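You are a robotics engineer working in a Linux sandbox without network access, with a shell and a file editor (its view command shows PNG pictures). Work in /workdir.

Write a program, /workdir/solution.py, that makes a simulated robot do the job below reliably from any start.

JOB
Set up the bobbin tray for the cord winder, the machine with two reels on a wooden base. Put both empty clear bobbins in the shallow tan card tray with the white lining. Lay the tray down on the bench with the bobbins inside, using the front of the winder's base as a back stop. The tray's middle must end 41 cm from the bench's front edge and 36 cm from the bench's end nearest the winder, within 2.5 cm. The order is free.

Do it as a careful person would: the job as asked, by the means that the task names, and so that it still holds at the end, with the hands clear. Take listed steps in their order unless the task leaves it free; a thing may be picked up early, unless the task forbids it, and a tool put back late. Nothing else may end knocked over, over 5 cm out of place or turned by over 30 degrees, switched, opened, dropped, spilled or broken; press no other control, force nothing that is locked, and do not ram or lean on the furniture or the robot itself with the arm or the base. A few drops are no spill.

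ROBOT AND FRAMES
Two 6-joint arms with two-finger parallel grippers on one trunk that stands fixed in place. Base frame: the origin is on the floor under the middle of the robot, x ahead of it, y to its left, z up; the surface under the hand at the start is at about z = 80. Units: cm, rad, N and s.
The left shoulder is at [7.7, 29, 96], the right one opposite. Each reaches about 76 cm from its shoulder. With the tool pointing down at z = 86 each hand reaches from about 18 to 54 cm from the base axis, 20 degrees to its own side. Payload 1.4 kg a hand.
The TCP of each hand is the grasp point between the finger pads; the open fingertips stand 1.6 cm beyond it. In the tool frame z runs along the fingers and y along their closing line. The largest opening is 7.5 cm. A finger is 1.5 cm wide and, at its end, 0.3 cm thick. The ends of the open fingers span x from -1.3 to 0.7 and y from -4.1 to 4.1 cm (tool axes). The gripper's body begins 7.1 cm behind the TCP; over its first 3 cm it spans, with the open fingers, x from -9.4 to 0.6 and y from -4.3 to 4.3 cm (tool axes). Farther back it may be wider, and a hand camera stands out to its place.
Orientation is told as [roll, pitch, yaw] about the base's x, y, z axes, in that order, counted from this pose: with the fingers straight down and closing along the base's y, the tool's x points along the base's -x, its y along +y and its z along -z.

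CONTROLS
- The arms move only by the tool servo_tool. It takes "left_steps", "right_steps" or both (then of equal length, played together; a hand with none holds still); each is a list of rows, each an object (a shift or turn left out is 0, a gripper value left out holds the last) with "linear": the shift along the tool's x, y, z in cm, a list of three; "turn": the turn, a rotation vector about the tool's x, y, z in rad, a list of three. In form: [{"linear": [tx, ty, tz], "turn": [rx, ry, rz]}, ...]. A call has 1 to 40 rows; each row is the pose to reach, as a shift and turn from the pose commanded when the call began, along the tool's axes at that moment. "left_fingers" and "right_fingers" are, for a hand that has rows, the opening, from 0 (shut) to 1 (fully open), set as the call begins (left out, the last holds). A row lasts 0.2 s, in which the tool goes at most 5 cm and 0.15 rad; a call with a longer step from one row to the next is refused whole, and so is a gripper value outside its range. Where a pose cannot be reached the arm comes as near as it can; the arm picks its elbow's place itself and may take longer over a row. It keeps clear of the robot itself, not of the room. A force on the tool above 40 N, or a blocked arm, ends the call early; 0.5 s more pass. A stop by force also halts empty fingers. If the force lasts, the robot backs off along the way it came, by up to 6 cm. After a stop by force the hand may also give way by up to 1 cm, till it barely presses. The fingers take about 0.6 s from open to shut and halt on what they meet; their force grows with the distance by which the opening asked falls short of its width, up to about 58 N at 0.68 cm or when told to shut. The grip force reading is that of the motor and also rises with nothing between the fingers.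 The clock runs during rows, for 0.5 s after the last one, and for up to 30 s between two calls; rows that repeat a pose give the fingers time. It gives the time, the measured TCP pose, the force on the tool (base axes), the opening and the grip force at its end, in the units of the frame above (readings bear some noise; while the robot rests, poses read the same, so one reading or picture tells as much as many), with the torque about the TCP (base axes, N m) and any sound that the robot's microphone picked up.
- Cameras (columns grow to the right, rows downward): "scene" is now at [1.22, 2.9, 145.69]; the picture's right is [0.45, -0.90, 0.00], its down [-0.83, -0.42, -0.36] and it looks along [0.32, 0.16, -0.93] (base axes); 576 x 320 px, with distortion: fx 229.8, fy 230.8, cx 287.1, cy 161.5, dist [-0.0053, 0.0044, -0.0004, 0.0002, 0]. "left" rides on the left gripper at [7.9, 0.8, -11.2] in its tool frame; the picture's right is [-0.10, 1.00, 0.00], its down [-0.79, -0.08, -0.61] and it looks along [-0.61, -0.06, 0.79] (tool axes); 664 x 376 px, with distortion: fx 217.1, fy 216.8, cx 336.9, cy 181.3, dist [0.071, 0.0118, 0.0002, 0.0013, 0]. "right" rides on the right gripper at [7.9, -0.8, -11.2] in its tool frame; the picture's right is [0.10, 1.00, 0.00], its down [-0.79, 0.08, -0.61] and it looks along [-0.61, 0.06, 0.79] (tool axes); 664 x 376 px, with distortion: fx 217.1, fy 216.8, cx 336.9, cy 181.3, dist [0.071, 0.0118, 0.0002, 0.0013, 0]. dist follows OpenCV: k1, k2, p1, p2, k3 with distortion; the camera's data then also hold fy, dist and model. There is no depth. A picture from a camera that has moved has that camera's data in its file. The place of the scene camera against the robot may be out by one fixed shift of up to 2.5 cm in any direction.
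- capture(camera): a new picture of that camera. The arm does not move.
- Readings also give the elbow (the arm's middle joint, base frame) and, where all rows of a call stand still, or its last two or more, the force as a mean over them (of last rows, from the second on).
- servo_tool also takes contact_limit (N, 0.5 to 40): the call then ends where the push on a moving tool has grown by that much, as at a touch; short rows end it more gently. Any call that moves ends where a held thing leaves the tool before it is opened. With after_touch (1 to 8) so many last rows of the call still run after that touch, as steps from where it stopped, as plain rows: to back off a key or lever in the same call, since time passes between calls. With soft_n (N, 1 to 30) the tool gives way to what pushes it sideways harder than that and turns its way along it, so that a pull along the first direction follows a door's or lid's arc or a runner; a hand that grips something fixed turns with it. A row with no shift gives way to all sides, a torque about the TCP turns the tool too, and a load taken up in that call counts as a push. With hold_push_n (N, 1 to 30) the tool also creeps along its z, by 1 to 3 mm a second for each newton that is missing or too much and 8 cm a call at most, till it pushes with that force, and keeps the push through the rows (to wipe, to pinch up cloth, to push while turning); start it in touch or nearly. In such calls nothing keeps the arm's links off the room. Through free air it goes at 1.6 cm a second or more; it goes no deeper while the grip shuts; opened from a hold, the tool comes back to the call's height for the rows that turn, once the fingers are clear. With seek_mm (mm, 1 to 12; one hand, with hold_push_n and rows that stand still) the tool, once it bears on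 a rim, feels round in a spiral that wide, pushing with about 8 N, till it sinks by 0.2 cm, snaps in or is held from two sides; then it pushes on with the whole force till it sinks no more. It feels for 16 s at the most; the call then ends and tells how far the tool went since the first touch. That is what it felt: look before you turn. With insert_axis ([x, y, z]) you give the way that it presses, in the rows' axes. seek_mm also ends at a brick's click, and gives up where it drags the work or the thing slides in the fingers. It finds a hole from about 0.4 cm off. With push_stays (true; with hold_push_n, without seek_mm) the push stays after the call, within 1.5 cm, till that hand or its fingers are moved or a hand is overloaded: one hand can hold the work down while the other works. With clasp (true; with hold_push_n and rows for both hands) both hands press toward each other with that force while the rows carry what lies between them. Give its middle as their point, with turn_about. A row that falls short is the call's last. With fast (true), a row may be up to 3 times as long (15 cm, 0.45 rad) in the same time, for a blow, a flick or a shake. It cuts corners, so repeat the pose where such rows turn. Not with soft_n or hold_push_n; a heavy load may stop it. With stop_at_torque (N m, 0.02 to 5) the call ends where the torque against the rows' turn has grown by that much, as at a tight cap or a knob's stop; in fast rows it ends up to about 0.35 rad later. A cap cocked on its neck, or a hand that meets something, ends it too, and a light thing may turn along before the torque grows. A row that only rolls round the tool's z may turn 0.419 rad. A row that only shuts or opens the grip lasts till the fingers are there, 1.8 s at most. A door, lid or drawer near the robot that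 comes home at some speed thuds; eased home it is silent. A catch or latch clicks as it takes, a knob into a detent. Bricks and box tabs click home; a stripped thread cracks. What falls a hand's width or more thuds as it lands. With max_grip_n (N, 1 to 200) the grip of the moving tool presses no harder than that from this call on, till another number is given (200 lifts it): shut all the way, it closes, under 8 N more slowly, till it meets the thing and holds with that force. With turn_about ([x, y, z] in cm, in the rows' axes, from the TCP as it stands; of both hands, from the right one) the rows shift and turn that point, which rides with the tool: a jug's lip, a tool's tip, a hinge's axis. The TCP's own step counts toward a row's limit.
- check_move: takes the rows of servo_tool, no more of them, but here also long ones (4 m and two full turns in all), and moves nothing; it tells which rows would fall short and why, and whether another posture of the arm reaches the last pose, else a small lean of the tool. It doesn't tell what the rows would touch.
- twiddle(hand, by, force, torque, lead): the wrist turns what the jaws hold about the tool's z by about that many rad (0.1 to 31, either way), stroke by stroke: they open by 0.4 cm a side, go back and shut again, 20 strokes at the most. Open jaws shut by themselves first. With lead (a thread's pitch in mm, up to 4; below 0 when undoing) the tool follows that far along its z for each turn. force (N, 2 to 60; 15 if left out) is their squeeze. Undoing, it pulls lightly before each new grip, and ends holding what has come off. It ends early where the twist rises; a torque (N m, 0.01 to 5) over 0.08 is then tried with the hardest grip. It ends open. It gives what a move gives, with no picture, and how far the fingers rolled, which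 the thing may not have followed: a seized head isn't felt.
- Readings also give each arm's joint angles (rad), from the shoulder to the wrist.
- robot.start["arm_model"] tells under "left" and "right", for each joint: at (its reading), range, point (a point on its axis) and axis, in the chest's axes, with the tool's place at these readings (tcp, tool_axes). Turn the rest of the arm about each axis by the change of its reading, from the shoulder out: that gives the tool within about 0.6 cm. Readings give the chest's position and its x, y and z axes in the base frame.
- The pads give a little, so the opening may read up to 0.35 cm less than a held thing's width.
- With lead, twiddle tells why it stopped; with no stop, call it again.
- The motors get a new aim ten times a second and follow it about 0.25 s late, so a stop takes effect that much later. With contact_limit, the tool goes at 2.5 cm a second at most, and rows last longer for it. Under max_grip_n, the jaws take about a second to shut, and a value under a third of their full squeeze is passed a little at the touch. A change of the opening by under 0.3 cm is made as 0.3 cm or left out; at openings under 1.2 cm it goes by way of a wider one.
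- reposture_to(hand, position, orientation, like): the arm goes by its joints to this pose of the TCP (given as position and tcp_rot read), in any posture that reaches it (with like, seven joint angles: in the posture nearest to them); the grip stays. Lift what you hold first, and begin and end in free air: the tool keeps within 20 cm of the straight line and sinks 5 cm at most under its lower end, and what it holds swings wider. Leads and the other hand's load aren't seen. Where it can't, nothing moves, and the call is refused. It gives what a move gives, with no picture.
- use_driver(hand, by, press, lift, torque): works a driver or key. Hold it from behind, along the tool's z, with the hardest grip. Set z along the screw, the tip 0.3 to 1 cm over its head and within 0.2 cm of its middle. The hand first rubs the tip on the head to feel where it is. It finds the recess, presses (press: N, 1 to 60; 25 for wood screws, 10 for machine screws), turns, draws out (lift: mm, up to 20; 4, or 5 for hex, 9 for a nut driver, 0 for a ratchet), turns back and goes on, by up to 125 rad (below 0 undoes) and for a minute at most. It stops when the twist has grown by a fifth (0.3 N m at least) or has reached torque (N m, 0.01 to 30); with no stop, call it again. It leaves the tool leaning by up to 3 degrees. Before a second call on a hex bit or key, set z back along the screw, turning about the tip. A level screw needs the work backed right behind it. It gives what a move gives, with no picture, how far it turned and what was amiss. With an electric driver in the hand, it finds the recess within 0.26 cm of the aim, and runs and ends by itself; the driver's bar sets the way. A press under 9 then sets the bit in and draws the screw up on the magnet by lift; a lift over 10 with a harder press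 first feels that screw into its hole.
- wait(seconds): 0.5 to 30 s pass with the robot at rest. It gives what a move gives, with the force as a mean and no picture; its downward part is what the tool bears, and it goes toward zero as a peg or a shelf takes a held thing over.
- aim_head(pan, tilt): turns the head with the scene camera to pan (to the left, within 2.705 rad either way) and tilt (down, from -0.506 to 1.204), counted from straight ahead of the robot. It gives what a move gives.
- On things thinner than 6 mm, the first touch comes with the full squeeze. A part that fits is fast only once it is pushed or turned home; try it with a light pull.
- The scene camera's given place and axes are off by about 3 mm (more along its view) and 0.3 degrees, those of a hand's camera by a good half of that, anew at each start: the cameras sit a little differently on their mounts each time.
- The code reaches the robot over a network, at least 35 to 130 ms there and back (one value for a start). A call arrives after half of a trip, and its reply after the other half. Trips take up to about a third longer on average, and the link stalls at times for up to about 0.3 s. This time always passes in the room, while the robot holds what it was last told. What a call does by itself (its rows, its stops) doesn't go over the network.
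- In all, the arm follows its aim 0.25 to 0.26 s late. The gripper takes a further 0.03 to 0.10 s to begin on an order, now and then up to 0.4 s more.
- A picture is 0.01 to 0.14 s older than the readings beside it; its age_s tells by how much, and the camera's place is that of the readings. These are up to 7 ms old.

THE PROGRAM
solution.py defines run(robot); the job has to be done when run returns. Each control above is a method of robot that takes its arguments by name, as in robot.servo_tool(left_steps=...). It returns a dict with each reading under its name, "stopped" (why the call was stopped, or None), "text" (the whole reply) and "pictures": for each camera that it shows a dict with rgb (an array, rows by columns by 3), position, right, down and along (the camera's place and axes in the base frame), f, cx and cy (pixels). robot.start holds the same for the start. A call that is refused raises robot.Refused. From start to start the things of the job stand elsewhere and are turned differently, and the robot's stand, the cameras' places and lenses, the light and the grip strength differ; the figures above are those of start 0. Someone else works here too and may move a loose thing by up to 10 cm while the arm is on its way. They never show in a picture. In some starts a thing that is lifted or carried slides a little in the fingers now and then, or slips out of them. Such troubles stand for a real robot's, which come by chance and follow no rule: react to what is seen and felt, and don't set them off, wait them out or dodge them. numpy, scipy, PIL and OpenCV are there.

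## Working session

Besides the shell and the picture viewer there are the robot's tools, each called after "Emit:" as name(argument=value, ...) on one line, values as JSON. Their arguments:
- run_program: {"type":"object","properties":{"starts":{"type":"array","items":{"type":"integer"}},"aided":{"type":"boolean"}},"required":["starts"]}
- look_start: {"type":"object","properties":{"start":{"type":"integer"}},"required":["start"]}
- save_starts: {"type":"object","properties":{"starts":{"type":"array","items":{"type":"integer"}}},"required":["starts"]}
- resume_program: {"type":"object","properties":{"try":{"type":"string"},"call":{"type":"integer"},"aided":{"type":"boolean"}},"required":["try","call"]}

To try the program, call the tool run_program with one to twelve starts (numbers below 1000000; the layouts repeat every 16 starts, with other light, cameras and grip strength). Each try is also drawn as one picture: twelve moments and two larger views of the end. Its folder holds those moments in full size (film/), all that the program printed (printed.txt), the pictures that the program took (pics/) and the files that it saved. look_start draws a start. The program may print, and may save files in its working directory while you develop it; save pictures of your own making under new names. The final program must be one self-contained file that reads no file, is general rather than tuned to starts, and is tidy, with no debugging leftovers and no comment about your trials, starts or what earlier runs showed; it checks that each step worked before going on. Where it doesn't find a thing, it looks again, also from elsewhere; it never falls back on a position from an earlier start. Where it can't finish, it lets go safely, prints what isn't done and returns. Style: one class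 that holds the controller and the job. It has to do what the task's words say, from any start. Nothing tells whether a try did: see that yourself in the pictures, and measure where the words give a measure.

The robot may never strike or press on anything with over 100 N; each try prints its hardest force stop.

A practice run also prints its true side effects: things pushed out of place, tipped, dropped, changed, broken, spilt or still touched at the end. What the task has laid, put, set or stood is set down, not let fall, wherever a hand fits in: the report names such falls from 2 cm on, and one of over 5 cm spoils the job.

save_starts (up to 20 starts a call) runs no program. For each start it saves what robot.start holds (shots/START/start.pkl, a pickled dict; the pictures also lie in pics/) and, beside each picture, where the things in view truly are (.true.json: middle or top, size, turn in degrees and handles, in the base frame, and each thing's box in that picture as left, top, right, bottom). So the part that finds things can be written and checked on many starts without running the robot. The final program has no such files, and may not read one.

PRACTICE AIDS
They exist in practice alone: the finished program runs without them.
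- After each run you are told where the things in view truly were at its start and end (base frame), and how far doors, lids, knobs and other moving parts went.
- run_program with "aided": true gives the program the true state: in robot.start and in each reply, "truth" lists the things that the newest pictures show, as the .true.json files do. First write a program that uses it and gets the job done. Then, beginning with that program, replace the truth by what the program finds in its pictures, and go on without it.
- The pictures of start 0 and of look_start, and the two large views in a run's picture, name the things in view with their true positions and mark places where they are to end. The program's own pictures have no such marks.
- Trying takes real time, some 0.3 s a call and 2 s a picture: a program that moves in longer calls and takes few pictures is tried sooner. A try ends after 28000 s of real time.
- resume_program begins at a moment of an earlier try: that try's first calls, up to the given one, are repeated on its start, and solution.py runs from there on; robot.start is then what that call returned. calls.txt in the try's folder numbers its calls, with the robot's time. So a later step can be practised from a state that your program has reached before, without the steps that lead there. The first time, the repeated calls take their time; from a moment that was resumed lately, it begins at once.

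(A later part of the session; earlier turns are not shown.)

Emit:
run_program(starts=[208,209,211,212,213,214,216,218,220,221,223,231])

```text
start 208: the program ran to its end; ended at 203 s after 158 calls; force stops 0; side effects: none; picture: runs/030_start208/film.png
truly, at the start (base frame, cm): empty bobbin middle [47.9, -19.7, 82.2], turned -68.0 degrees; kraft sample tray top [40.7, -2.9, 80.2], turned -90.0 degrees; empty bobbin middle [50.8, 13.1, 82.2], turned 38.0 degrees; kraft sample tray middle [40.7, -2.9, 81.9], turned -90.0 degrees; packing bench middle [68.8, -70.0, 40.0], turned -90.0 degrees; calculator middle [33.0, 20.0, 81.0], turned -96.0 degrees; rubber stamp middle [45.0, 23.0, 83.9], turned -82.0 degrees; order card middle [35.0, -60.0, 80.0], turned -90.0 degrees; bead jar lid middle [59.0, 23.0, 88.9], turned -80.0 degrees; bead jar middle [59.0, 23.0, 84.6], turned -80.0 degrees; wrapped lilac spool middle [52.7, -50.9, 81.4], turned 174.0 degrees; wrapped coral spool middle [53.8, -46.4, 81.4], turned 72.0 degrees; wrapped ivory spool middle [55.4, -35.7, 81.4], turned 46.0 degrees; blossom twin pack middle [58.5, -41.1, 81.4], turned -52.0 degrees; wrapped dusky rose spool middle [54.9, -64.2, 81.5], turned -17.0 degrees; clear pack of orange cord middle [58.7, -53.6, 81.5], turned -90.0 degrees
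truly, at the end (base frame, cm): empty bobbin middle [67.3, -8.3, 82.5], turned -22.0 degrees; kraft sample tray top [65.0, -6.5, 80.2], turned -90.0 degrees; empty bobbin middle [64.5, -3.3, 82.5], turned 48.0 degrees; kraft sample tray middle [65.0, -6.5, 81.9], turned -90.0 degrees; packing bench middle [68.8, -70.0, 40.0], turned -90.0 degrees; calculator middle [33.0, 20.0, 81.0], turned -96.0 degrees; rubber stamp middle [45.0, 23.0, 83.9], turned -82.0 degrees; order card middle [35.0, -60.0, 80.0], turned -90.0 degrees; wrapped coral spool middle [53.8, -46.4, 81.4], turned 72.0 degrees; wrapped lilac spool middle [52.7, -50.9, 81.4], turned 174.0 degrees; wrapped ivory spool middle [55.4, -35.7, 81.4], turned 46.0 degrees; bead jar lid middle [59.0, 23.0, 88.9], turned -80.0 degrees; blossom twin pack middle [58.5, -41.1, 81.4], turned -52.0 degrees; bead jar middle [59.0, 23.0, 84.6], turned -80.0 degrees; blue cord cone middle [60.5, -30.0, 86.2], turned -90.0 degrees; clear pack of orange cord middle [58.7, -53.6, 81.5], turned -90.0 degrees
truly, parts that move: winder crank turns from 0 (shut) to 360 (open) degrees: 0 at the start, 0 to 0 on the way, 0 at the end; supply reel crank turns from 0 (shut) to 360 (open) degrees: 0 at the start, 0 to 0 on the way, 0 at the end; counter reset button slides from 0 (shut) to 2 (open) mm: -0 at the start, -0 to -0 on the way, -0 at the end
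Setback: no bobbin is where one was expected.
Done: both bobbins are in the tray, 0.7 cm from the asked place.

start 209: the program ran to its end; ended at 181 s after 141 calls; force stops 0; side effects: none; picture: runs/030_start209/film.png
truly, at the start (base frame, cm): empty bobbin middle [46.4, -17.4, 82.2], turned -112.0 degrees; kraft sample tray top [37.0, 0.1, 80.2], turned -90.0 degrees; empty bobbin middle [45.2, 8.1, 82.2], turned 1.0 degrees; kraft sample tray middle [37.0, 0.1, 81.9], turned -90.0 degrees; packing bench middle [68.8, -70.0, 40.0], turned -90.0 degrees; order card middle [35.0, -60.0, 80.0], turned -90.0 degrees; calculator middle [33.0, 20.0, 81.0], turned -96.0 degrees; rubber stamp middle [45.0, 23.0, 83.9], turned -82.0 degrees; wrapped lilac spool middle [52.7, -50.9, 81.4], turned 174.0 degrees; wrapped coral spool middle [53.8, -46.4, 81.4], turned 72.0 degrees; wrapped ivory spool middle [55.4, -35.7, 81.4], turned 46.0 degrees; blossom twin pack middle [58.5, -41.1, 81.4], turned -52.0 degrees; clear pack of orange cord middle [58.7, -53.6, 81.5], turned -90.0 degrees; wrapped dusky rose spool middle [54.9, -64.2, 81.5], turned -17.0 degrees; bead jar lid middle [59.0, 23.0, 88.9], turned -80.0 degrees; marker pen middle [37.0, -80.0, 80.9], turned -90.0 degrees
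truly, at the end (base frame, cm): empty bobbin middle [64.9, -10.3, 82.5], turned -121.0 degrees; kraft sample tray top [64.8, -6.5, 80.2], turned -89.0 degrees; empty bobbin middle [64.2, -3.8, 82.5], turned 8.0 degrees; kraft sample tray middle [64.9, -6.5, 81.9], turned -89.0 degrees; packing bench middle [68.8, -70.0, 40.0], turned -90.0 degrees; calculator middle [33.0, 20.0, 81.0], turned -96.0 degrees; rubber stamp middle [45.0, 23.0, 83.9], turned -82.0 degrees; order card middle [35.0, -60.0, 80.0], turned -90.0 degrees; wrapped coral spool middle [53.8, -46.4, 81.4], turned 72.0 degrees; wrapped ivory spool middle [55.4, -35.7, 81.4], turned 46.0 degrees; wrapped lilac spool middle [52.7, -50.9, 81.4], turned 174.0 degrees; bead jar lid middle [59.0, 23.0, 88.9], turned -80.0 degrees; blossom twin pack middle [58.5, -41.1, 81.4], turned -52.0 degrees; blue cord cone middle [60.5, -30.0, 86.2], turned -90.0 degrees; bead jar middle [59.0, 23.0, 84.6], turned -80.0 degrees; clear pack of orange cord middle [58.7, -53.6, 81.5], turned -90.0 degrees
truly, parts that move: counter reset button slides from 0 (shut) to 2 (open) mm: -0 at the start, -0 to -0 on the way, -0 at the end; supply reel crank turns from 0 (shut) to 360 (open) degrees: 0 at the start, 0 to 0 on the way, 0 at the end; winder crank turns from 0 (shut) to 360 (open) degrees: 0 at the start, 0 to 0 on the way, 0 at the end; left cone cupboard door turns from 0 (shut) to 108 (open) degrees: 0 at the start, 0 to 0 on the way, 0 at the end
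Setback: no bobbin is where one was expected.
Done: both bobbins are in the tray, 0.4 cm from the asked place.

start 211: the program ran to its end; ended at 158 s after 122 calls; force stops 0; side effects: none; picture: runs/030_start211/film.png
truly, at the start (base frame, cm): empty bobbin middle [45.9, -25.5, 82.2], turned 87.0 degrees; kraft sample tray top [37.6, -12.9, 80.2], turned -90.0 degrees; empty bobbin middle [46.4, 17.4, 82.2], turned 82.0 degrees; kraft sample tray middle [37.6, -12.9, 81.9], turned -90.0 degrees; packing bench middle [68.8, -65.0, 40.0], turned -90.0 degrees; order card middle [35.0, -55.0, 80.0], turned -90.0 degrees; calculator middle [33.0, 25.0, 81.0], turned -96.0 degrees; rubber stamp middle [45.0, 28.0, 83.9], turned -82.0 degrees; marker pen middle [37.0, -75.0, 80.9], turned -90.0 degrees; wrapped lilac spool middle [52.7, -45.9, 81.4], turned 174.0 degrees; wrapped coral spool middle [53.8, -41.4, 81.4], turned 72.0 degrees; wrapped dusky rose spool middle [54.9, -59.2, 81.5], turned -17.0 degrees; clear pack of orange cord middle [58.7, -48.6, 81.5], turned -90.0 degrees; bead jar middle [59.0, 28.0, 84.6], turned -80.0 degrees; wrapped ivory spool middle [55.4, -30.7, 81.4], turned 46.0 degrees; blossom twin pack middle [58.5, -36.1, 81.4], turned -52.0 degrees
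truly, at the end (base frame, cm): empty bobbin middle [64.9, -3.7, 82.5], turned 87.0 degrees; kraft sample tray top [65.0, -0.9, 80.2], turned -89.0 degrees; empty bobbin middle [64.8, 2.4, 82.5], turned 62.0 degrees; kraft sample tray middle [65.0, -0.9, 81.9], turned -89.0 degrees; packing bench middle [68.8, -65.0, 40.0], turned -90.0 degrees; calculator middle [33.0, 25.0, 81.0], turned -96.0 degrees; order card middle [35.0, -55.0, 80.0], turned -90.0 degrees; rubber stamp middle [45.0, 28.0, 83.9], turned -82.0 degrees; wrapped lilac spool middle [52.7, -45.9, 81.4], turned 174.0 degrees; wrapped coral spool middle [53.8, -41.4, 81.4], turned 72.0 degrees; wrapped ivory spool middle [55.4, -30.7, 81.4], turned 46.0 degrees; bead jar lid middle [59.0, 28.0, 88.9], turned -80.0 degrees; blossom twin pack middle [58.5, -36.1, 81.4], turned -52.0 degrees; bead jar middle [59.0, 28.0, 84.6], turned -80.0 degrees; clear pack of orange cord middle [58.7, -48.6, 81.5], turned -90.0 degrees; blue cord cone middle [60.5, -25.0, 86.2], turned -90.0 degrees
truly, parts that move: supply reel crank turns from 0 (shut) to 360 (open) degrees: 0 at the start, 0 to 0 on the way, 0 at the end; winder crank turns from 0 (shut) to 360 (open) degrees: 0 at the start, 0 to 0 on the way, 0 at the end; counter reset button slides from 0 (shut) to 2 (open) mm: -0 at the start, -0 to -0 on the way, -0 at the end
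Done: both bobbins are in the tray, 1.2 cm from the asked place.

start 212: the program ran to its end; ended at 161 s after 132 calls; force stops 0; side effects: none; picture: runs/030_start212/film.png
truly, at the start (base frame, cm): empty bobbin middle [44.3, -25.5, 82.2], turned 85.0 degrees; kraft sample tray top [38.7, -6.6, 80.2], turned -90.0 degrees; empty bobbin middle [43.0, 13.5, 82.2], turned -38.0 degrees; kraft sample tray middle [38.7, -6.6, 81.9], turned -90.0 degrees; packing bench middle [63.8, -70.0, 40.0], turned -90.0 degrees; order card middle [30.0, -60.0, 80.0], turned -90.0 degrees; calculator middle [28.0, 20.0, 81.0], turned -96.0 degrees; rubber stamp middle [40.0, 23.0, 83.9], turned -82.0 degrees; wrapped lilac spool middle [47.7, -50.9, 81.4], turned 174.0 degrees; wrapped coral spool middle [48.8, -46.4, 81.4], turned 72.0 degrees; wrapped ivory spool middle [50.4, -35.7, 81.4], turned 46.0 degrees; wrapped dusky rose spool middle [49.9, -64.2, 81.5], turned -17.0 degrees; clear pack of orange cord middle [53.7, -53.6, 81.5], turned -90.0 degrees; blossom twin pack middle [53.5, -41.1, 81.4], turned -52.0 degrees; bead jar middle [54.0, 23.0, 84.6], turned -80.0 degrees; marker pen middle [32.0, -80.0, 80.9], turned -90.0 degrees
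truly, at the end (base frame, cm): empty bobbin middle [60.3, -9.8, 82.5], turned 85.0 degrees; kraft sample tray top [60.1, -6.8, 80.2], turned -90.0 degrees; empty bobbin middle [59.8, -4.0, 82.5], turned -59.0 degrees; kraft sample tray middle [60.2, -6.8, 81.9], turned -90.0 degrees; packing bench middle [63.8, -70.0, 40.0], turned -90.0 degrees; rubber stamp middle [40.0, 23.0, 83.9], turned -82.0 degrees; calculator middle [28.0, 20.0, 81.0], turned -96.0 degrees; wrapped coral spool middle [48.8, -46.4, 81.4], turned 72.0 degrees; wrapped ivory spool middle [50.4, -35.7, 81.4], turned 46.0 degrees; wrapped lilac spool middle [47.7, -50.9, 81.4], turned 174.0 degrees; order card middle [30.0, -60.0, 80.0], turned -90.0 degrees; blossom twin pack middle [53.5, -41.1, 81.4], turned -52.0 degrees; bead jar lid middle [54.0, 23.0, 88.9], turned -80.0 degrees; blue cord cone middle [55.5, -30.0, 86.2], turned -90.0 degrees; bead jar middle [54.0, 23.0, 84.6], turned -80.0 degrees; clear pack of orange cord middle [53.7, -53.6, 81.5], turned -90.0 degrees
truly, parts that move: counter reset button slides from 0 (shut) to 2 (open) mm: -0 at the start, -0 to -0 on the way, -0 at the end; supply reel crank turns from 0 (shut) to 360 (open) degrees: 0 at the start, 0 to 0 on the way, 0 at the end; winder crank turns from 0 (shut) to 360 (open) degrees: 0 at the start, 0 to 0 on the way, 0 at the end
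Done: both bobbins are in the tray, 1.0 cm from the asked place.

start 213: the program ran to its end; ended at 158 s after 122 calls; force stops 0; side effects: none; picture: runs/030_start213/film.png
truly, at the start (base frame, cm): empty bobbin middle [40.3, -30.5, 82.2], turned -68.0 degrees; kraft sample tray top [37.8, -12.2, 80.2], turned -90.0 degrees; empty bobbin middle [43.8, 13.4, 82.2], turned 166.0 degrees; kraft sample tray middle [37.8, -12.2, 81.9], turned -90.0 degrees; packing bench middle [68.8, -70.0, 40.0], turned -90.0 degrees; order card middle [35.0, -60.0, 80.0], turned -90.0 degrees; calculator middle [33.0, 20.0, 81.0], turned -96.0 degrees; rubber stamp middle [45.0, 23.0, 83.9], turned -82.0 degrees; wrapped lilac spool middle [52.7, -50.9, 81.4], turned 174.0 degrees; wrapped coral spool middle [53.8, -46.4, 81.4], turned 72.0 degrees; marker pen middle [37.0, -80.0, 80.9], turned -90.0 degrees; bead jar lid middle [59.0, 23.0, 88.9], turned -80.0 degrees; wrapped dusky rose spool middle [54.9, -64.2, 81.5], turned -17.0 degrees; bead jar middle [59.0, 23.0, 84.6], turned -80.0 degrees; wrapped ivory spool middle [55.4, -35.7, 81.4], turned 46.0 degrees; clear pack of orange cord middle [58.7, -53.6, 81.5], turned -90.0 degrees
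truly, at the end (base frame, cm): empty bobbin middle [65.0, -9.4, 82.5], turned -68.0 degrees; kraft sample tray top [65.0, -6.5, 80.2], turned -89.0 degrees; empty bobbin middle [64.7, -3.4, 82.5], turned 135.0 degrees; kraft sample tray middle [65.0, -6.5, 81.9], turned -89.0 degrees; packing bench middle [68.8, -70.0, 40.0], turned -90.0 degrees; calculator middle [33.0, 20.0, 81.0], turned -96.0 degrees; rubber stamp middle [45.0, 23.0, 83.9], turned -82.0 degrees; order card middle [35.0, -60.0, 80.0], turned -90.0 degrees; wrapped ivory spool middle [55.4, -35.7, 81.4], turned 46.0 degrees; wrapped coral spool middle [53.8, -46.4, 81.4], turned 72.0 degrees; wrapped lilac spool middle [52.7, -50.9, 81.4], turned 174.0 degrees; blue cord cone middle [60.5, -30.0, 86.2], turned -90.0 degrees; blossom twin pack middle [58.5, -41.1, 81.4], turned -52.0 degrees; bead jar lid middle [59.0, 23.0, 88.9], turned -80.0 degrees; bead jar middle [59.0, 23.0, 84.6], turned -80.0 degrees; clear pack of orange cord middle [58.7, -53.6, 81.5], turned -90.0 degrees
truly, parts that move: counter reset button slides from 0 (shut) to 2 (open) mm: -0 at the start, -0 to -0 on the way, -0 at the end; supply reel crank turns from 0 (shut) to 360 (open) degrees: 0 at the start, 0 to 0 on the way, 0 at the end; winder crank turns from 0 (shut) to 360 (open) degrees: 0 at the start, 0 to 0 on the way, 0 at the end
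Done: both bobbins are in the tray, 1.1 cm from the asked place.

start 214: the program ran to its end; ended at 160 s after 126 calls; force stops 0; side effects: none; picture: runs/030_start214/film.png
truly, at the start (base frame, cm): empty bobbin middle [44.5, -27.4, 82.2], turned 108.0 degrees; kraft sample tray top [35.2, -9.7, 80.2], turned -90.0 degrees; empty bobbin middle [47.0, -0.6, 82.2], turned -28.0 degrees; kraft sample tray middle [35.2, -9.7, 81.9], turned -90.0 degrees; packing bench middle [63.8, -70.0, 40.0], turned -90.0 degrees; order card middle [30.0, -60.0, 80.0], turned -90.0 degrees; calculator middle [28.0, 20.0, 81.0], turned -96.0 degrees; rubber stamp middle [40.0, 23.0, 83.9], turned -82.0 degrees; wrapped lilac spool middle [47.7, -50.9, 81.4], turned 174.0 degrees; wrapped coral spool middle [48.8, -46.4, 81.4], turned 72.0 degrees; bead jar lid middle [54.0, 23.0, 88.9], turned -80.0 degrees; wrapped dusky rose spool middle [49.9, -64.2, 81.5], turned -17.0 degrees; marker pen middle [32.0, -80.0, 80.9], turned -90.0 degrees; bead jar middle [54.0, 23.0, 84.6], turned -80.0 degrees; clear pack of orange cord middle [53.7, -53.6, 81.5], turned -90.0 degrees; wrapped ivory spool middle [50.4, -35.7, 81.4], turned 46.0 degrees
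truly, at the end (base frame, cm): empty bobbin middle [59.5, -9.3, 82.5], turned 77.0 degrees; kraft sample tray top [60.0, -6.2, 80.2], turned -91.0 degrees; empty bobbin middle [59.8, -3.0, 82.5], turned -50.0 degrees; kraft sample tray middle [60.1, -6.2, 81.9], turned -91.0 degrees; packing bench middle [63.8, -70.0, 40.0], turned -90.0 degrees; calculator middle [28.0, 20.0, 81.0], turned -96.0 degrees; rubber stamp middle [40.0, 23.0, 83.9], turned -82.0 degrees; wrapped ivory spool middle [50.4, -35.7, 81.4], turned 46.0 degrees; wrapped coral spool middle [48.8, -46.4, 81.4], turned 72.0 degrees; order card middle [30.0, -60.0, 80.0], turned -90.0 degrees; wrapped lilac spool middle [47.7, -50.9, 81.4], turned 174.0 degrees; blue cord cone middle [55.5, -30.0, 86.2], turned -90.0 degrees; blossom twin pack middle [53.5, -41.1, 81.4], turned -52.0 degrees; bead jar lid middle [54.0, 23.0, 88.9], turned -80.0 degrees; bead jar middle [54.0, 23.0, 84.6], turned -80.0 degrees; clear pack of orange cord middle [53.7, -53.6, 81.5], turned -90.0 degrees
truly, parts that move: winder crank turns from 0 (shut) to 360 (open) degrees: 0 at the start, 0 to 0 on the way, 0 at the end; counter reset button slides from 0 (shut) to 2 (open) mm: -0 at the start, -0 to -0 on the way, -0 at the end; supply reel crank turns from 0 (shut) to 360 (open) degrees: 0 at the start, 0 to 0 on the way, 0 at the end
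Done: both bobbins are in the tray, 0.7 cm from the asked place.

start 216: the program ran to its end; ended at 171 s after 123 calls; force stops 0; side effects: none; picture: runs/030_start216/film.png
truly, at the start (base frame, cm): empty bobbin middle [42.8, -18.7, 82.2], turned 113.0 degrees; kraft sample tray top [35.2, -0.3, 80.2], turned -90.0 degrees; empty bobbin middle [40.9, 15.4, 82.2], turned 42.0 degrees; kraft sample tray middle [35.2, -0.3, 81.9], turned -90.0 degrees; packing bench middle [63.8, -70.0, 40.0], turned -90.0 degrees; calculator middle [28.0, 20.0, 81.0], turned -96.0 degrees; rubber stamp middle [40.0, 23.0, 83.9], turned -82.0 degrees; order card middle [30.0, -60.0, 80.0], turned -90.0 degrees; bead jar lid middle [54.0, 23.0, 88.9], turned -80.0 degrees; wrapped lilac spool middle [47.7, -50.9, 81.4], turned 174.0 degrees; wrapped coral spool middle [48.8, -46.4, 81.4], turned 72.0 degrees; bead jar middle [54.0, 23.0, 84.6], turned -80.0 degrees; wrapped ivory spool middle [50.4, -35.7, 81.4], turned 46.0 degrees; blossom twin pack middle [53.5, -41.1, 81.4], turned -52.0 degrees; clear pack of orange cord middle [53.7, -53.6, 81.5], turned -90.0 degrees; wrapped dusky rose spool middle [49.9, -64.2, 81.5], turned -17.0 degrees
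truly, at the end (base frame, cm): empty bobbin middle [60.2, -8.9, 82.5], turned 102.0 degrees; kraft sample tray top [60.0, -6.2, 80.2], turned -91.0 degrees; empty bobbin middle [59.7, -3.6, 82.5], turned 11.0 degrees; kraft sample tray middle [60.1, -6.2, 81.9], turned -91.0 degrees; packing bench middle [63.8, -70.0, 40.0], turned -90.0 degrees; calculator middle [28.0, 20.0, 81.0], turned -96.0 degrees; rubber stamp middle [40.0, 23.0, 83.9], turned -82.0 degrees; order card middle [30.0, -60.0, 80.0], turned -90.0 degrees; wrapped coral spool middle [48.8, -46.4, 81.4], turned 72.0 degrees; wrapped lilac spool middle [47.7, -50.9, 81.4], turned 174.0 degrees; wrapped ivory spool middle [50.4, -35.7, 81.4], turned 46.0 degrees; bead jar lid middle [54.0, 23.0, 88.9], turned -80.0 degrees; blossom twin pack middle [53.5, -41.1, 81.4], turned -52.0 degrees; blue cord cone middle [55.5, -30.0, 86.2], turned -90.0 degrees; bead jar middle [54.0, 23.0, 84.6], turned -80.0 degrees; clear pack of orange cord middle [53.7, -53.6, 81.5], turned -90.0 degrees
truly, parts that move: counter reset button slides from 0 (shut) to 2 (open) mm: -0 at the start, -0 to -0 on the way, -0 at the end; winder crank turns from 0 (shut) to 360 (open) degrees: 0 at the start, 0 to 0 on the way, 0 at the end; supply reel crank turns from 0 (shut) to 360 (open) degrees: 0 at the start, 0 to 0 on the way, 0 at the end
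Done: both bobbins are in the tray, 0.8 cm from the asked place.

start 218: the program ran to its end; ended at 184 s after 144 calls; force stops 0; side effects: none; picture: runs/030_start218/film.png
truly, at the start (base frame, cm): empty bobbin middle [40.8, -22.6, 82.2], turned -104.0 degrees; kraft sample tray top [32.9, -6.9, 80.2], turned -90.0 degrees; empty bobbin middle [41.1, 9.1, 82.2], turned 93.0 degrees; kraft sample tray middle [32.9, -6.9, 81.9], turned -90.0 degrees; packing bench middle [63.8, -70.0, 40.0], turned -90.0 degrees; calculator middle [28.0, 20.0, 81.0], turned -96.0 degrees; rubber stamp middle [40.0, 23.0, 83.9], turned -82.0 degrees; blue cord cone middle [55.5, -30.0, 86.2], turned -90.0 degrees; wrapped ivory spool middle [50.4, -35.7, 81.4], turned 46.0 degrees; bead jar lid middle [54.0, 23.0, 88.9], turned -80.0 degrees; blossom twin pack middle [53.5, -41.1, 81.4], turned -52.0 degrees; wrapped coral spool middle [48.8, -46.4, 81.4], turned 72.0 degrees; bead jar middle [54.0, 23.0, 84.6], turned -80.0 degrees; wrapped lilac spool middle [47.7, -50.9, 81.4], turned 174.0 degrees; camel twin pack middle [60.9, -40.3, 81.4], turned -52.0 degrees; rose twin pack middle [61.9, -41.9, 84.3], turned -167.0 degrees
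truly, at the end (base frame, cm): empty bobbin middle [59.9, -8.9, 82.5], turned -134.0 degrees; kraft sample tray top [60.1, -6.0, 80.2], turned -90.0 degrees; empty bobbin middle [60.4, -3.4, 82.5], turned 93.0 degrees; kraft sample tray middle [60.2, -6.0, 81.9], turned -90.0 degrees; packing bench middle [63.8, -70.0, 40.0], turned -90.0 degrees; calculator middle [28.0, 20.0, 81.0], turned -96.0 degrees; rubber stamp middle [40.0, 23.0, 83.9], turned -82.0 degrees; order card middle [30.0, -60.0, 80.0], turned -90.0 degrees; wrapped coral spool middle [48.8, -46.4, 81.4], turned 72.0 degrees; wrapped lilac spool middle [47.7, -50.9, 81.4], turned 174.0 degrees; wrapped ivory spool middle [50.4, -35.7, 81.4], turned 46.0 degrees; bead jar lid middle [54.0, 23.0, 88.9], turned -80.0 degrees; blossom twin pack middle [53.5, -41.1, 81.4], turned -52.0 degrees; blue cord cone middle [55.5, -30.0, 86.2], turned -90.0 degrees; bead jar middle [54.0, 23.0, 84.6], turned -80.0 degrees; clear pack of orange cord middle [53.7, -53.6, 81.5], turned -90.0 degrees
truly, parts that move: counter reset button slides from 0 (shut) to 2 (open) mm: -0 at the start, -0 to -0 on the way, -0 at the end; winder crank turns from 0 (shut) to 360 (open) degrees: 0 at the start, 0 to 0 on the way, 0 at the end; supply reel crank turns from 0 (shut) to 360 (open) degrees: 0 at the start, 0 to 0 on the way, 0 at the end
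Setback: no bobbin is where one was expected.
Done: both bobbins are in the tray, 0.9 cm from the asked place.

start 220: the program ran to its end; ended at 166 s after 121 calls; force stops 0; side effects: none; picture: runs/030_start220/film.png
truly, at the start (base frame, cm): empty bobbin middle [45.3, -30.8, 82.2], turned 86.0 degrees; kraft sample tray top [38.5, -13.7, 80.2], turned -90.0 degrees; empty bobbin middle [48.8, 6.5, 82.2], turned -68.0 degrees; kraft sample tray middle [38.5, -13.7, 81.9], turned -90.0 degrees; packing bench middle [68.8, -70.0, 40.0], turned -90.0 degrees; calculator middle [33.0, 20.0, 81.0], turned -96.0 degrees; rubber stamp middle [45.0, 23.0, 83.9], turned -82.0 degrees; wrapped ivory spool middle [55.4, -35.7, 81.4], turned 46.0 degrees; blue cord cone middle [60.5, -30.0, 86.2], turned -90.0 degrees; wrapped coral spool middle [53.8, -46.4, 81.4], turned 72.0 degrees; blossom twin pack middle [58.5, -41.1, 81.4], turned -52.0 degrees; bead jar lid middle [59.0, 23.0, 88.9], turned -80.0 degrees; wrapped lilac spool middle [52.7, -50.9, 81.4], turned 174.0 degrees; bead jar middle [59.0, 23.0, 84.6], turned -80.0 degrees; order card middle [35.0, -60.0, 80.0], turned -90.0 degrees; camel twin pack middle [65.9, -40.3, 81.4], turned -52.0 degrees
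truly, at the end (base frame, cm): empty bobbin middle [64.8, -9.4, 82.5], turned 85.0 degrees; kraft sample tray top [65.0, -6.0, 80.2], turned -89.0 degrees; empty bobbin middle [63.6, -2.4, 82.5], turned -47.0 degrees; kraft sample tray middle [65.0, -6.0, 81.9], turned -89.0 degrees; packing bench middle [68.8, -70.0, 40.0], turned -90.0 degrees; calculator middle [33.0, 20.0, 81.0], turned -96.0 degrees; rubber stamp middle [45.0, 23.0, 83.9], turned -82.0 degrees; order card middle [35.0, -60.0, 80.0], turned -90.0 degrees; wrapped ivory spool middle [55.4, -35.7, 81.4], turned 46.0 degrees; wrapped coral spool middle [53.8, -46.4, 81.4], turned 72.0 degrees; wrapped lilac spool middle [52.7, -50.9, 81.4], turned 174.0 degrees; blue cord cone middle [60.5, -30.0, 86.2], turned -90.0 degrees; blossom twin pack middle [58.5, -41.1, 81.4], turned -52.0 degrees; bead jar lid middle [59.0, 23.0, 88.9], turned -80.0 degrees; bead jar middle [59.0, 23.0, 84.6], turned -80.0 degrees; clear pack of orange cord middle [58.7, -53.6, 81.5], turned -90.0 degrees
truly, parts that move: winder crank turns from 0 (shut) to 360 (open) degrees: 0 at the start, 0 to 0 on the way, 0 at the end; counter reset button slides from 0 (shut) to 2 (open) mm: -0 at the start, -0 to -0 on the way, -0 at the end; supply reel crank turns from 0 (shut) to 360 (open) degrees: 0 at the start, 0 to 0 on the way, 0 at the end
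Done: both bobbins are in the tray, 0.9 cm from the asked place.

start 221: the program ran to its end; ended at 165 s after 119 calls; force stops 0; side effects: none; picture: runs/030_start221/film.png
truly, at the start (base frame, cm): empty bobbin middle [46.7, -24.2, 82.2], turned -45.0 degrees; kraft sample tray top [38.2, -3.0, 80.2], turned -90.0 degrees; empty bobbin middle [49.9, 15.9, 82.2], turned 91.0 degrees; kraft sample tray middle [38.2, -3.0, 81.9], turned -90.0 degrees; packing bench middle [68.8, -70.0, 40.0], turned -90.0 degrees; calculator middle [33.0, 20.0, 81.0], turned -96.0 degrees; order card middle [35.0, -60.0, 80.0], turned -90.0 degrees; rubber stamp middle [45.0, 23.0, 83.9], turned -82.0 degrees; wrapped lilac spool middle [52.7, -50.9, 81.4], turned 174.0 degrees; wrapped coral spool middle [53.8, -46.4, 81.4], turned 72.0 degrees; bead jar lid middle [59.0, 23.0, 88.9], turned -80.0 degrees; wrapped ivory spool middle [55.4, -35.7, 81.4], turned 46.0 degrees; bead jar middle [59.0, 23.0, 84.6], turned -80.0 degrees; wrapped dusky rose spool middle [54.9, -64.2, 81.5], turned -17.0 degrees; blossom twin pack middle [58.5, -41.1, 81.4], turned -52.0 degrees; clear pack of orange cord middle [58.7, -53.6, 81.5], turned -90.0 degrees
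truly, at the end (base frame, cm): empty bobbin middle [64.9, -9.4, 82.5], turned -55.0 degrees; kraft sample tray top [65.1, -6.2, 80.2], turned -90.0 degrees; empty bobbin middle [67.1, -4.9, 82.5], turned 102.0 degrees; kraft sample tray middle [65.1, -6.2, 81.9], turned -90.0 degrees; packing bench middle [68.8, -70.0, 40.0], turned -90.0 degrees; calculator middle [33.0, 20.0, 81.0], turned -96.0 degrees; rubber stamp middle [45.0, 23.0, 83.9], turned -82.0 degrees; order card middle [35.0, -60.0, 80.0], turned -90.0 degrees; wrapped coral spool middle [53.8, -46.4, 81.4], turned 72.0 degrees; wrapped ivory spool middle [55.4, -35.7, 81.4], turned 46.0 degrees; wrapped lilac spool middle [52.7, -50.9, 81.4], turned 174.0 degrees; bead jar lid middle [59.0, 23.0, 88.9], turned -80.0 degrees; blossom twin pack middle [58.5, -41.1, 81.4], turned -52.0 degrees; blue cord cone middle [60.5, -30.0, 86.2], turned -90.0 degrees; bead jar middle [59.0, 23.0, 84.6], turned -80.0 degrees; clear pack of orange cord middle [58.7, -53.6, 81.5], turned -90.0 degrees
truly, parts that move: counter reset button slides from 0 (shut) to 2 (open) mm: -0 at the start, -0 to -0 on the way, -0 at the end; winder crank turns from 0 (shut) to 360 (open) degrees: 0 at the start, 0 to 0 on the way, 0 at the end; supply reel crank turns from 0 (shut) to 360 (open) degrees: 0 at the start, 0 to 0 on the way, 0 at the end
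Done: both bobbins are in the tray, 0.7 cm from the asked place.

start 223: the program ran to its end; ended at 161 s after 126 calls; force stops 0; side effects: none; picture: runs/030_start223/film.png
truly, at the start (base frame, cm): empty bobbin middle [47.5, -11.7, 82.2], turned -89.0 degrees; kraft sample tray top [41.5, 2.0, 80.2], turned -90.0 degrees; empty bobbin middle [50.9, 6.4, 82.2], turned 179.0 degrees; kraft sample tray middle [41.5, 2.0, 81.9], turned -90.0 degrees; packing bench middle [68.8, -65.0, 40.0], turned -90.0 degrees; order card middle [35.0, -55.0, 80.0], turned -90.0 degrees; calculator middle [33.0, 25.0, 81.0], turned -96.0 degrees; rubber stamp middle [45.0, 28.0, 83.9], turned -82.0 degrees; wrapped lilac spool middle [52.7, -45.9, 81.4], turned 174.0 degrees; wrapped coral spool middle [53.8, -41.4, 81.4], turned 72.0 degrees; marker pen middle [37.0, -75.0, 80.9], turned -90.0 degrees; wrapped dusky rose spool middle [54.9, -59.2, 81.5], turned -17.0 degrees; wrapped ivory spool middle [55.4, -30.7, 81.4], turned 46.0 degrees; clear pack of orange cord middle [58.7, -48.6, 81.5], turned -90.0 degrees; blossom twin pack middle [58.5, -36.1, 81.4], turned -52.0 degrees; wrapped plum spool middle [59.6, -60.4, 81.5], turned -111.0 degrees
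truly, at the end (base frame, cm): empty bobbin middle [61.5, -4.2, 81.7], turned 179.0 degrees; kraft sample tray top [65.0, -1.0, 80.2], turned -91.0 degrees; empty bobbin middle [62.1, 2.6, 81.7], turned -171.0 degrees; kraft sample tray middle [65.1, -1.0, 81.9], turned -91.0 degrees; packing bench middle [68.8, -65.0, 40.0], turned -90.0 degrees; calculator middle [33.0, 25.0, 81.0], turned -96.0 degrees; rubber stamp middle [45.0, 28.0, 83.9], turned -82.0 degrees; order card middle [35.0, -55.0, 80.0], turned -90.0 degrees; wrapped coral spool middle [53.8, -41.4, 81.4], turned 72.0 degrees; wrapped lilac spool middle [52.7, -45.9, 81.4], turned 174.0 degrees; wrapped ivory spool middle [55.4, -30.7, 81.4], turned 46.0 degrees; bead jar lid middle [59.0, 28.0, 88.9], turned -80.0 degrees; blossom twin pack middle [58.5, -36.1, 81.4], turned -52.0 degrees; bead jar middle [59.0, 28.0, 84.6], turned -80.0 degrees; blue cord cone middle [60.5, -25.0, 86.2], turned -90.0 degrees; clear pack of orange cord middle [58.7, -48.6, 81.5], turned -90.0 degrees
truly, parts that move: counter reset button slides from 0 (shut) to 2 (open) mm: -0 at the start, -0 to -0 on the way, -0 at the end; winder crank turns from 0 (shut) to 360 (open) degrees: 0 at the start, 0 to 0 on the way, 0 at the end; supply reel crank turns from 0 (shut) to 360 (open) degrees: 0 at the start, 0 to 0 on the way, 0 at the end
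Done: both bobbins are in the tray, 0.7 cm from the asked place.

start 231: the program ran to its end; ended at 182 s after 145 calls; force stops 0; side effects: none; picture: runs/030_start231/film.png
truly, at the start (base frame, cm): empty bobbin middle [50.1, -10.7, 82.2], turned -5.0 degrees; kraft sample tray top [42.7, 2.6, 80.2], turned -90.0 degrees; empty bobbin middle [47.6, 17.3, 82.2], turned -177.0 degrees; kraft sample tray middle [42.7, 2.6, 81.9], turned -90.0 degrees; packing bench middle [73.8, -60.0, 40.0], turned -90.0 degrees; order card middle [40.0, -50.0, 80.0], turned -90.0 degrees; calculator middle [38.0, 30.0, 81.0], turned -96.0 degrees; rubber stamp middle [50.0, 33.0, 83.9], turned -82.0 degrees; marker pen middle [42.0, -70.0, 80.9], turned -90.0 degrees; wrapped lilac spool middle [57.7, -40.9, 81.4], turned 174.0 degrees; wrapped coral spool middle [58.8, -36.4, 81.4], turned 72.0 degrees; wrapped dusky rose spool middle [59.9, -54.2, 81.5], turned -17.0 degrees; bead jar lid middle [64.0, 33.0, 88.9], turned -80.0 degrees; clear pack of orange cord middle [63.7, -43.6, 81.5], turned -90.0 degrees; bead jar middle [64.0, 33.0, 84.6], turned -80.0 degrees; wrapped ivory spool middle [60.4, -25.7, 81.4], turned 46.0 degrees
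truly, at the end (base frame, cm): empty bobbin middle [69.8, 0.5, 82.5], turned -12.0 degrees; kraft sample tray top [69.7, 3.5, 80.2], turned -89.0 degrees; empty bobbin middle [69.2, 5.9, 82.5], turned -166.0 degrees; kraft sample tray middle [69.7, 3.5, 81.9], turned -89.0 degrees; packing bench middle [73.8, -60.0, 40.0], turned -90.0 degrees; calculator middle [38.0, 30.0, 81.0], turned -96.0 degrees; order card middle [40.0, -50.0, 80.0], turned -90.0 degrees; rubber stamp middle [50.0, 33.0, 83.9], turned -82.0 degrees; wrapped lilac spool middle [57.7, -40.9, 81.4], turned 174.0 degrees; wrapped coral spool middle [58.8, -36.4, 81.4], turned 72.0 degrees; bead jar lid middle [64.0, 33.0, 88.9], turned -80.0 degrees; wrapped ivory spool middle [60.4, -25.7, 81.4], turned 46.0 degrees; marker pen middle [42.0, -70.0, 80.9], turned -90.0 degrees; wrapped dusky rose spool middle [59.9, -54.2, 81.5], turned -17.0 degrees; blossom twin pack middle [63.5, -31.1, 81.4], turned -52.0 degrees; bead jar middle [64.0, 33.0, 84.6], turned -80.0 degrees
truly, parts that move: counter reset button slides from 0 (shut) to 2 (open) mm: -0 at the start, -0 to -0 on the way, -0 at the end; supply reel crank turns from 0 (shut) to 360 (open) degrees: 0 at the start, 0 to 0 on the way, 0 at the end; winder crank turns from 0 (shut) to 360 (open) degrees: 0 at the start, 0 to 0 on the way, 0 at the end
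Setback: no bobbin is where one was expected.
Done: both bobbins are in the tray, 0.5 cm from the asked place.
```

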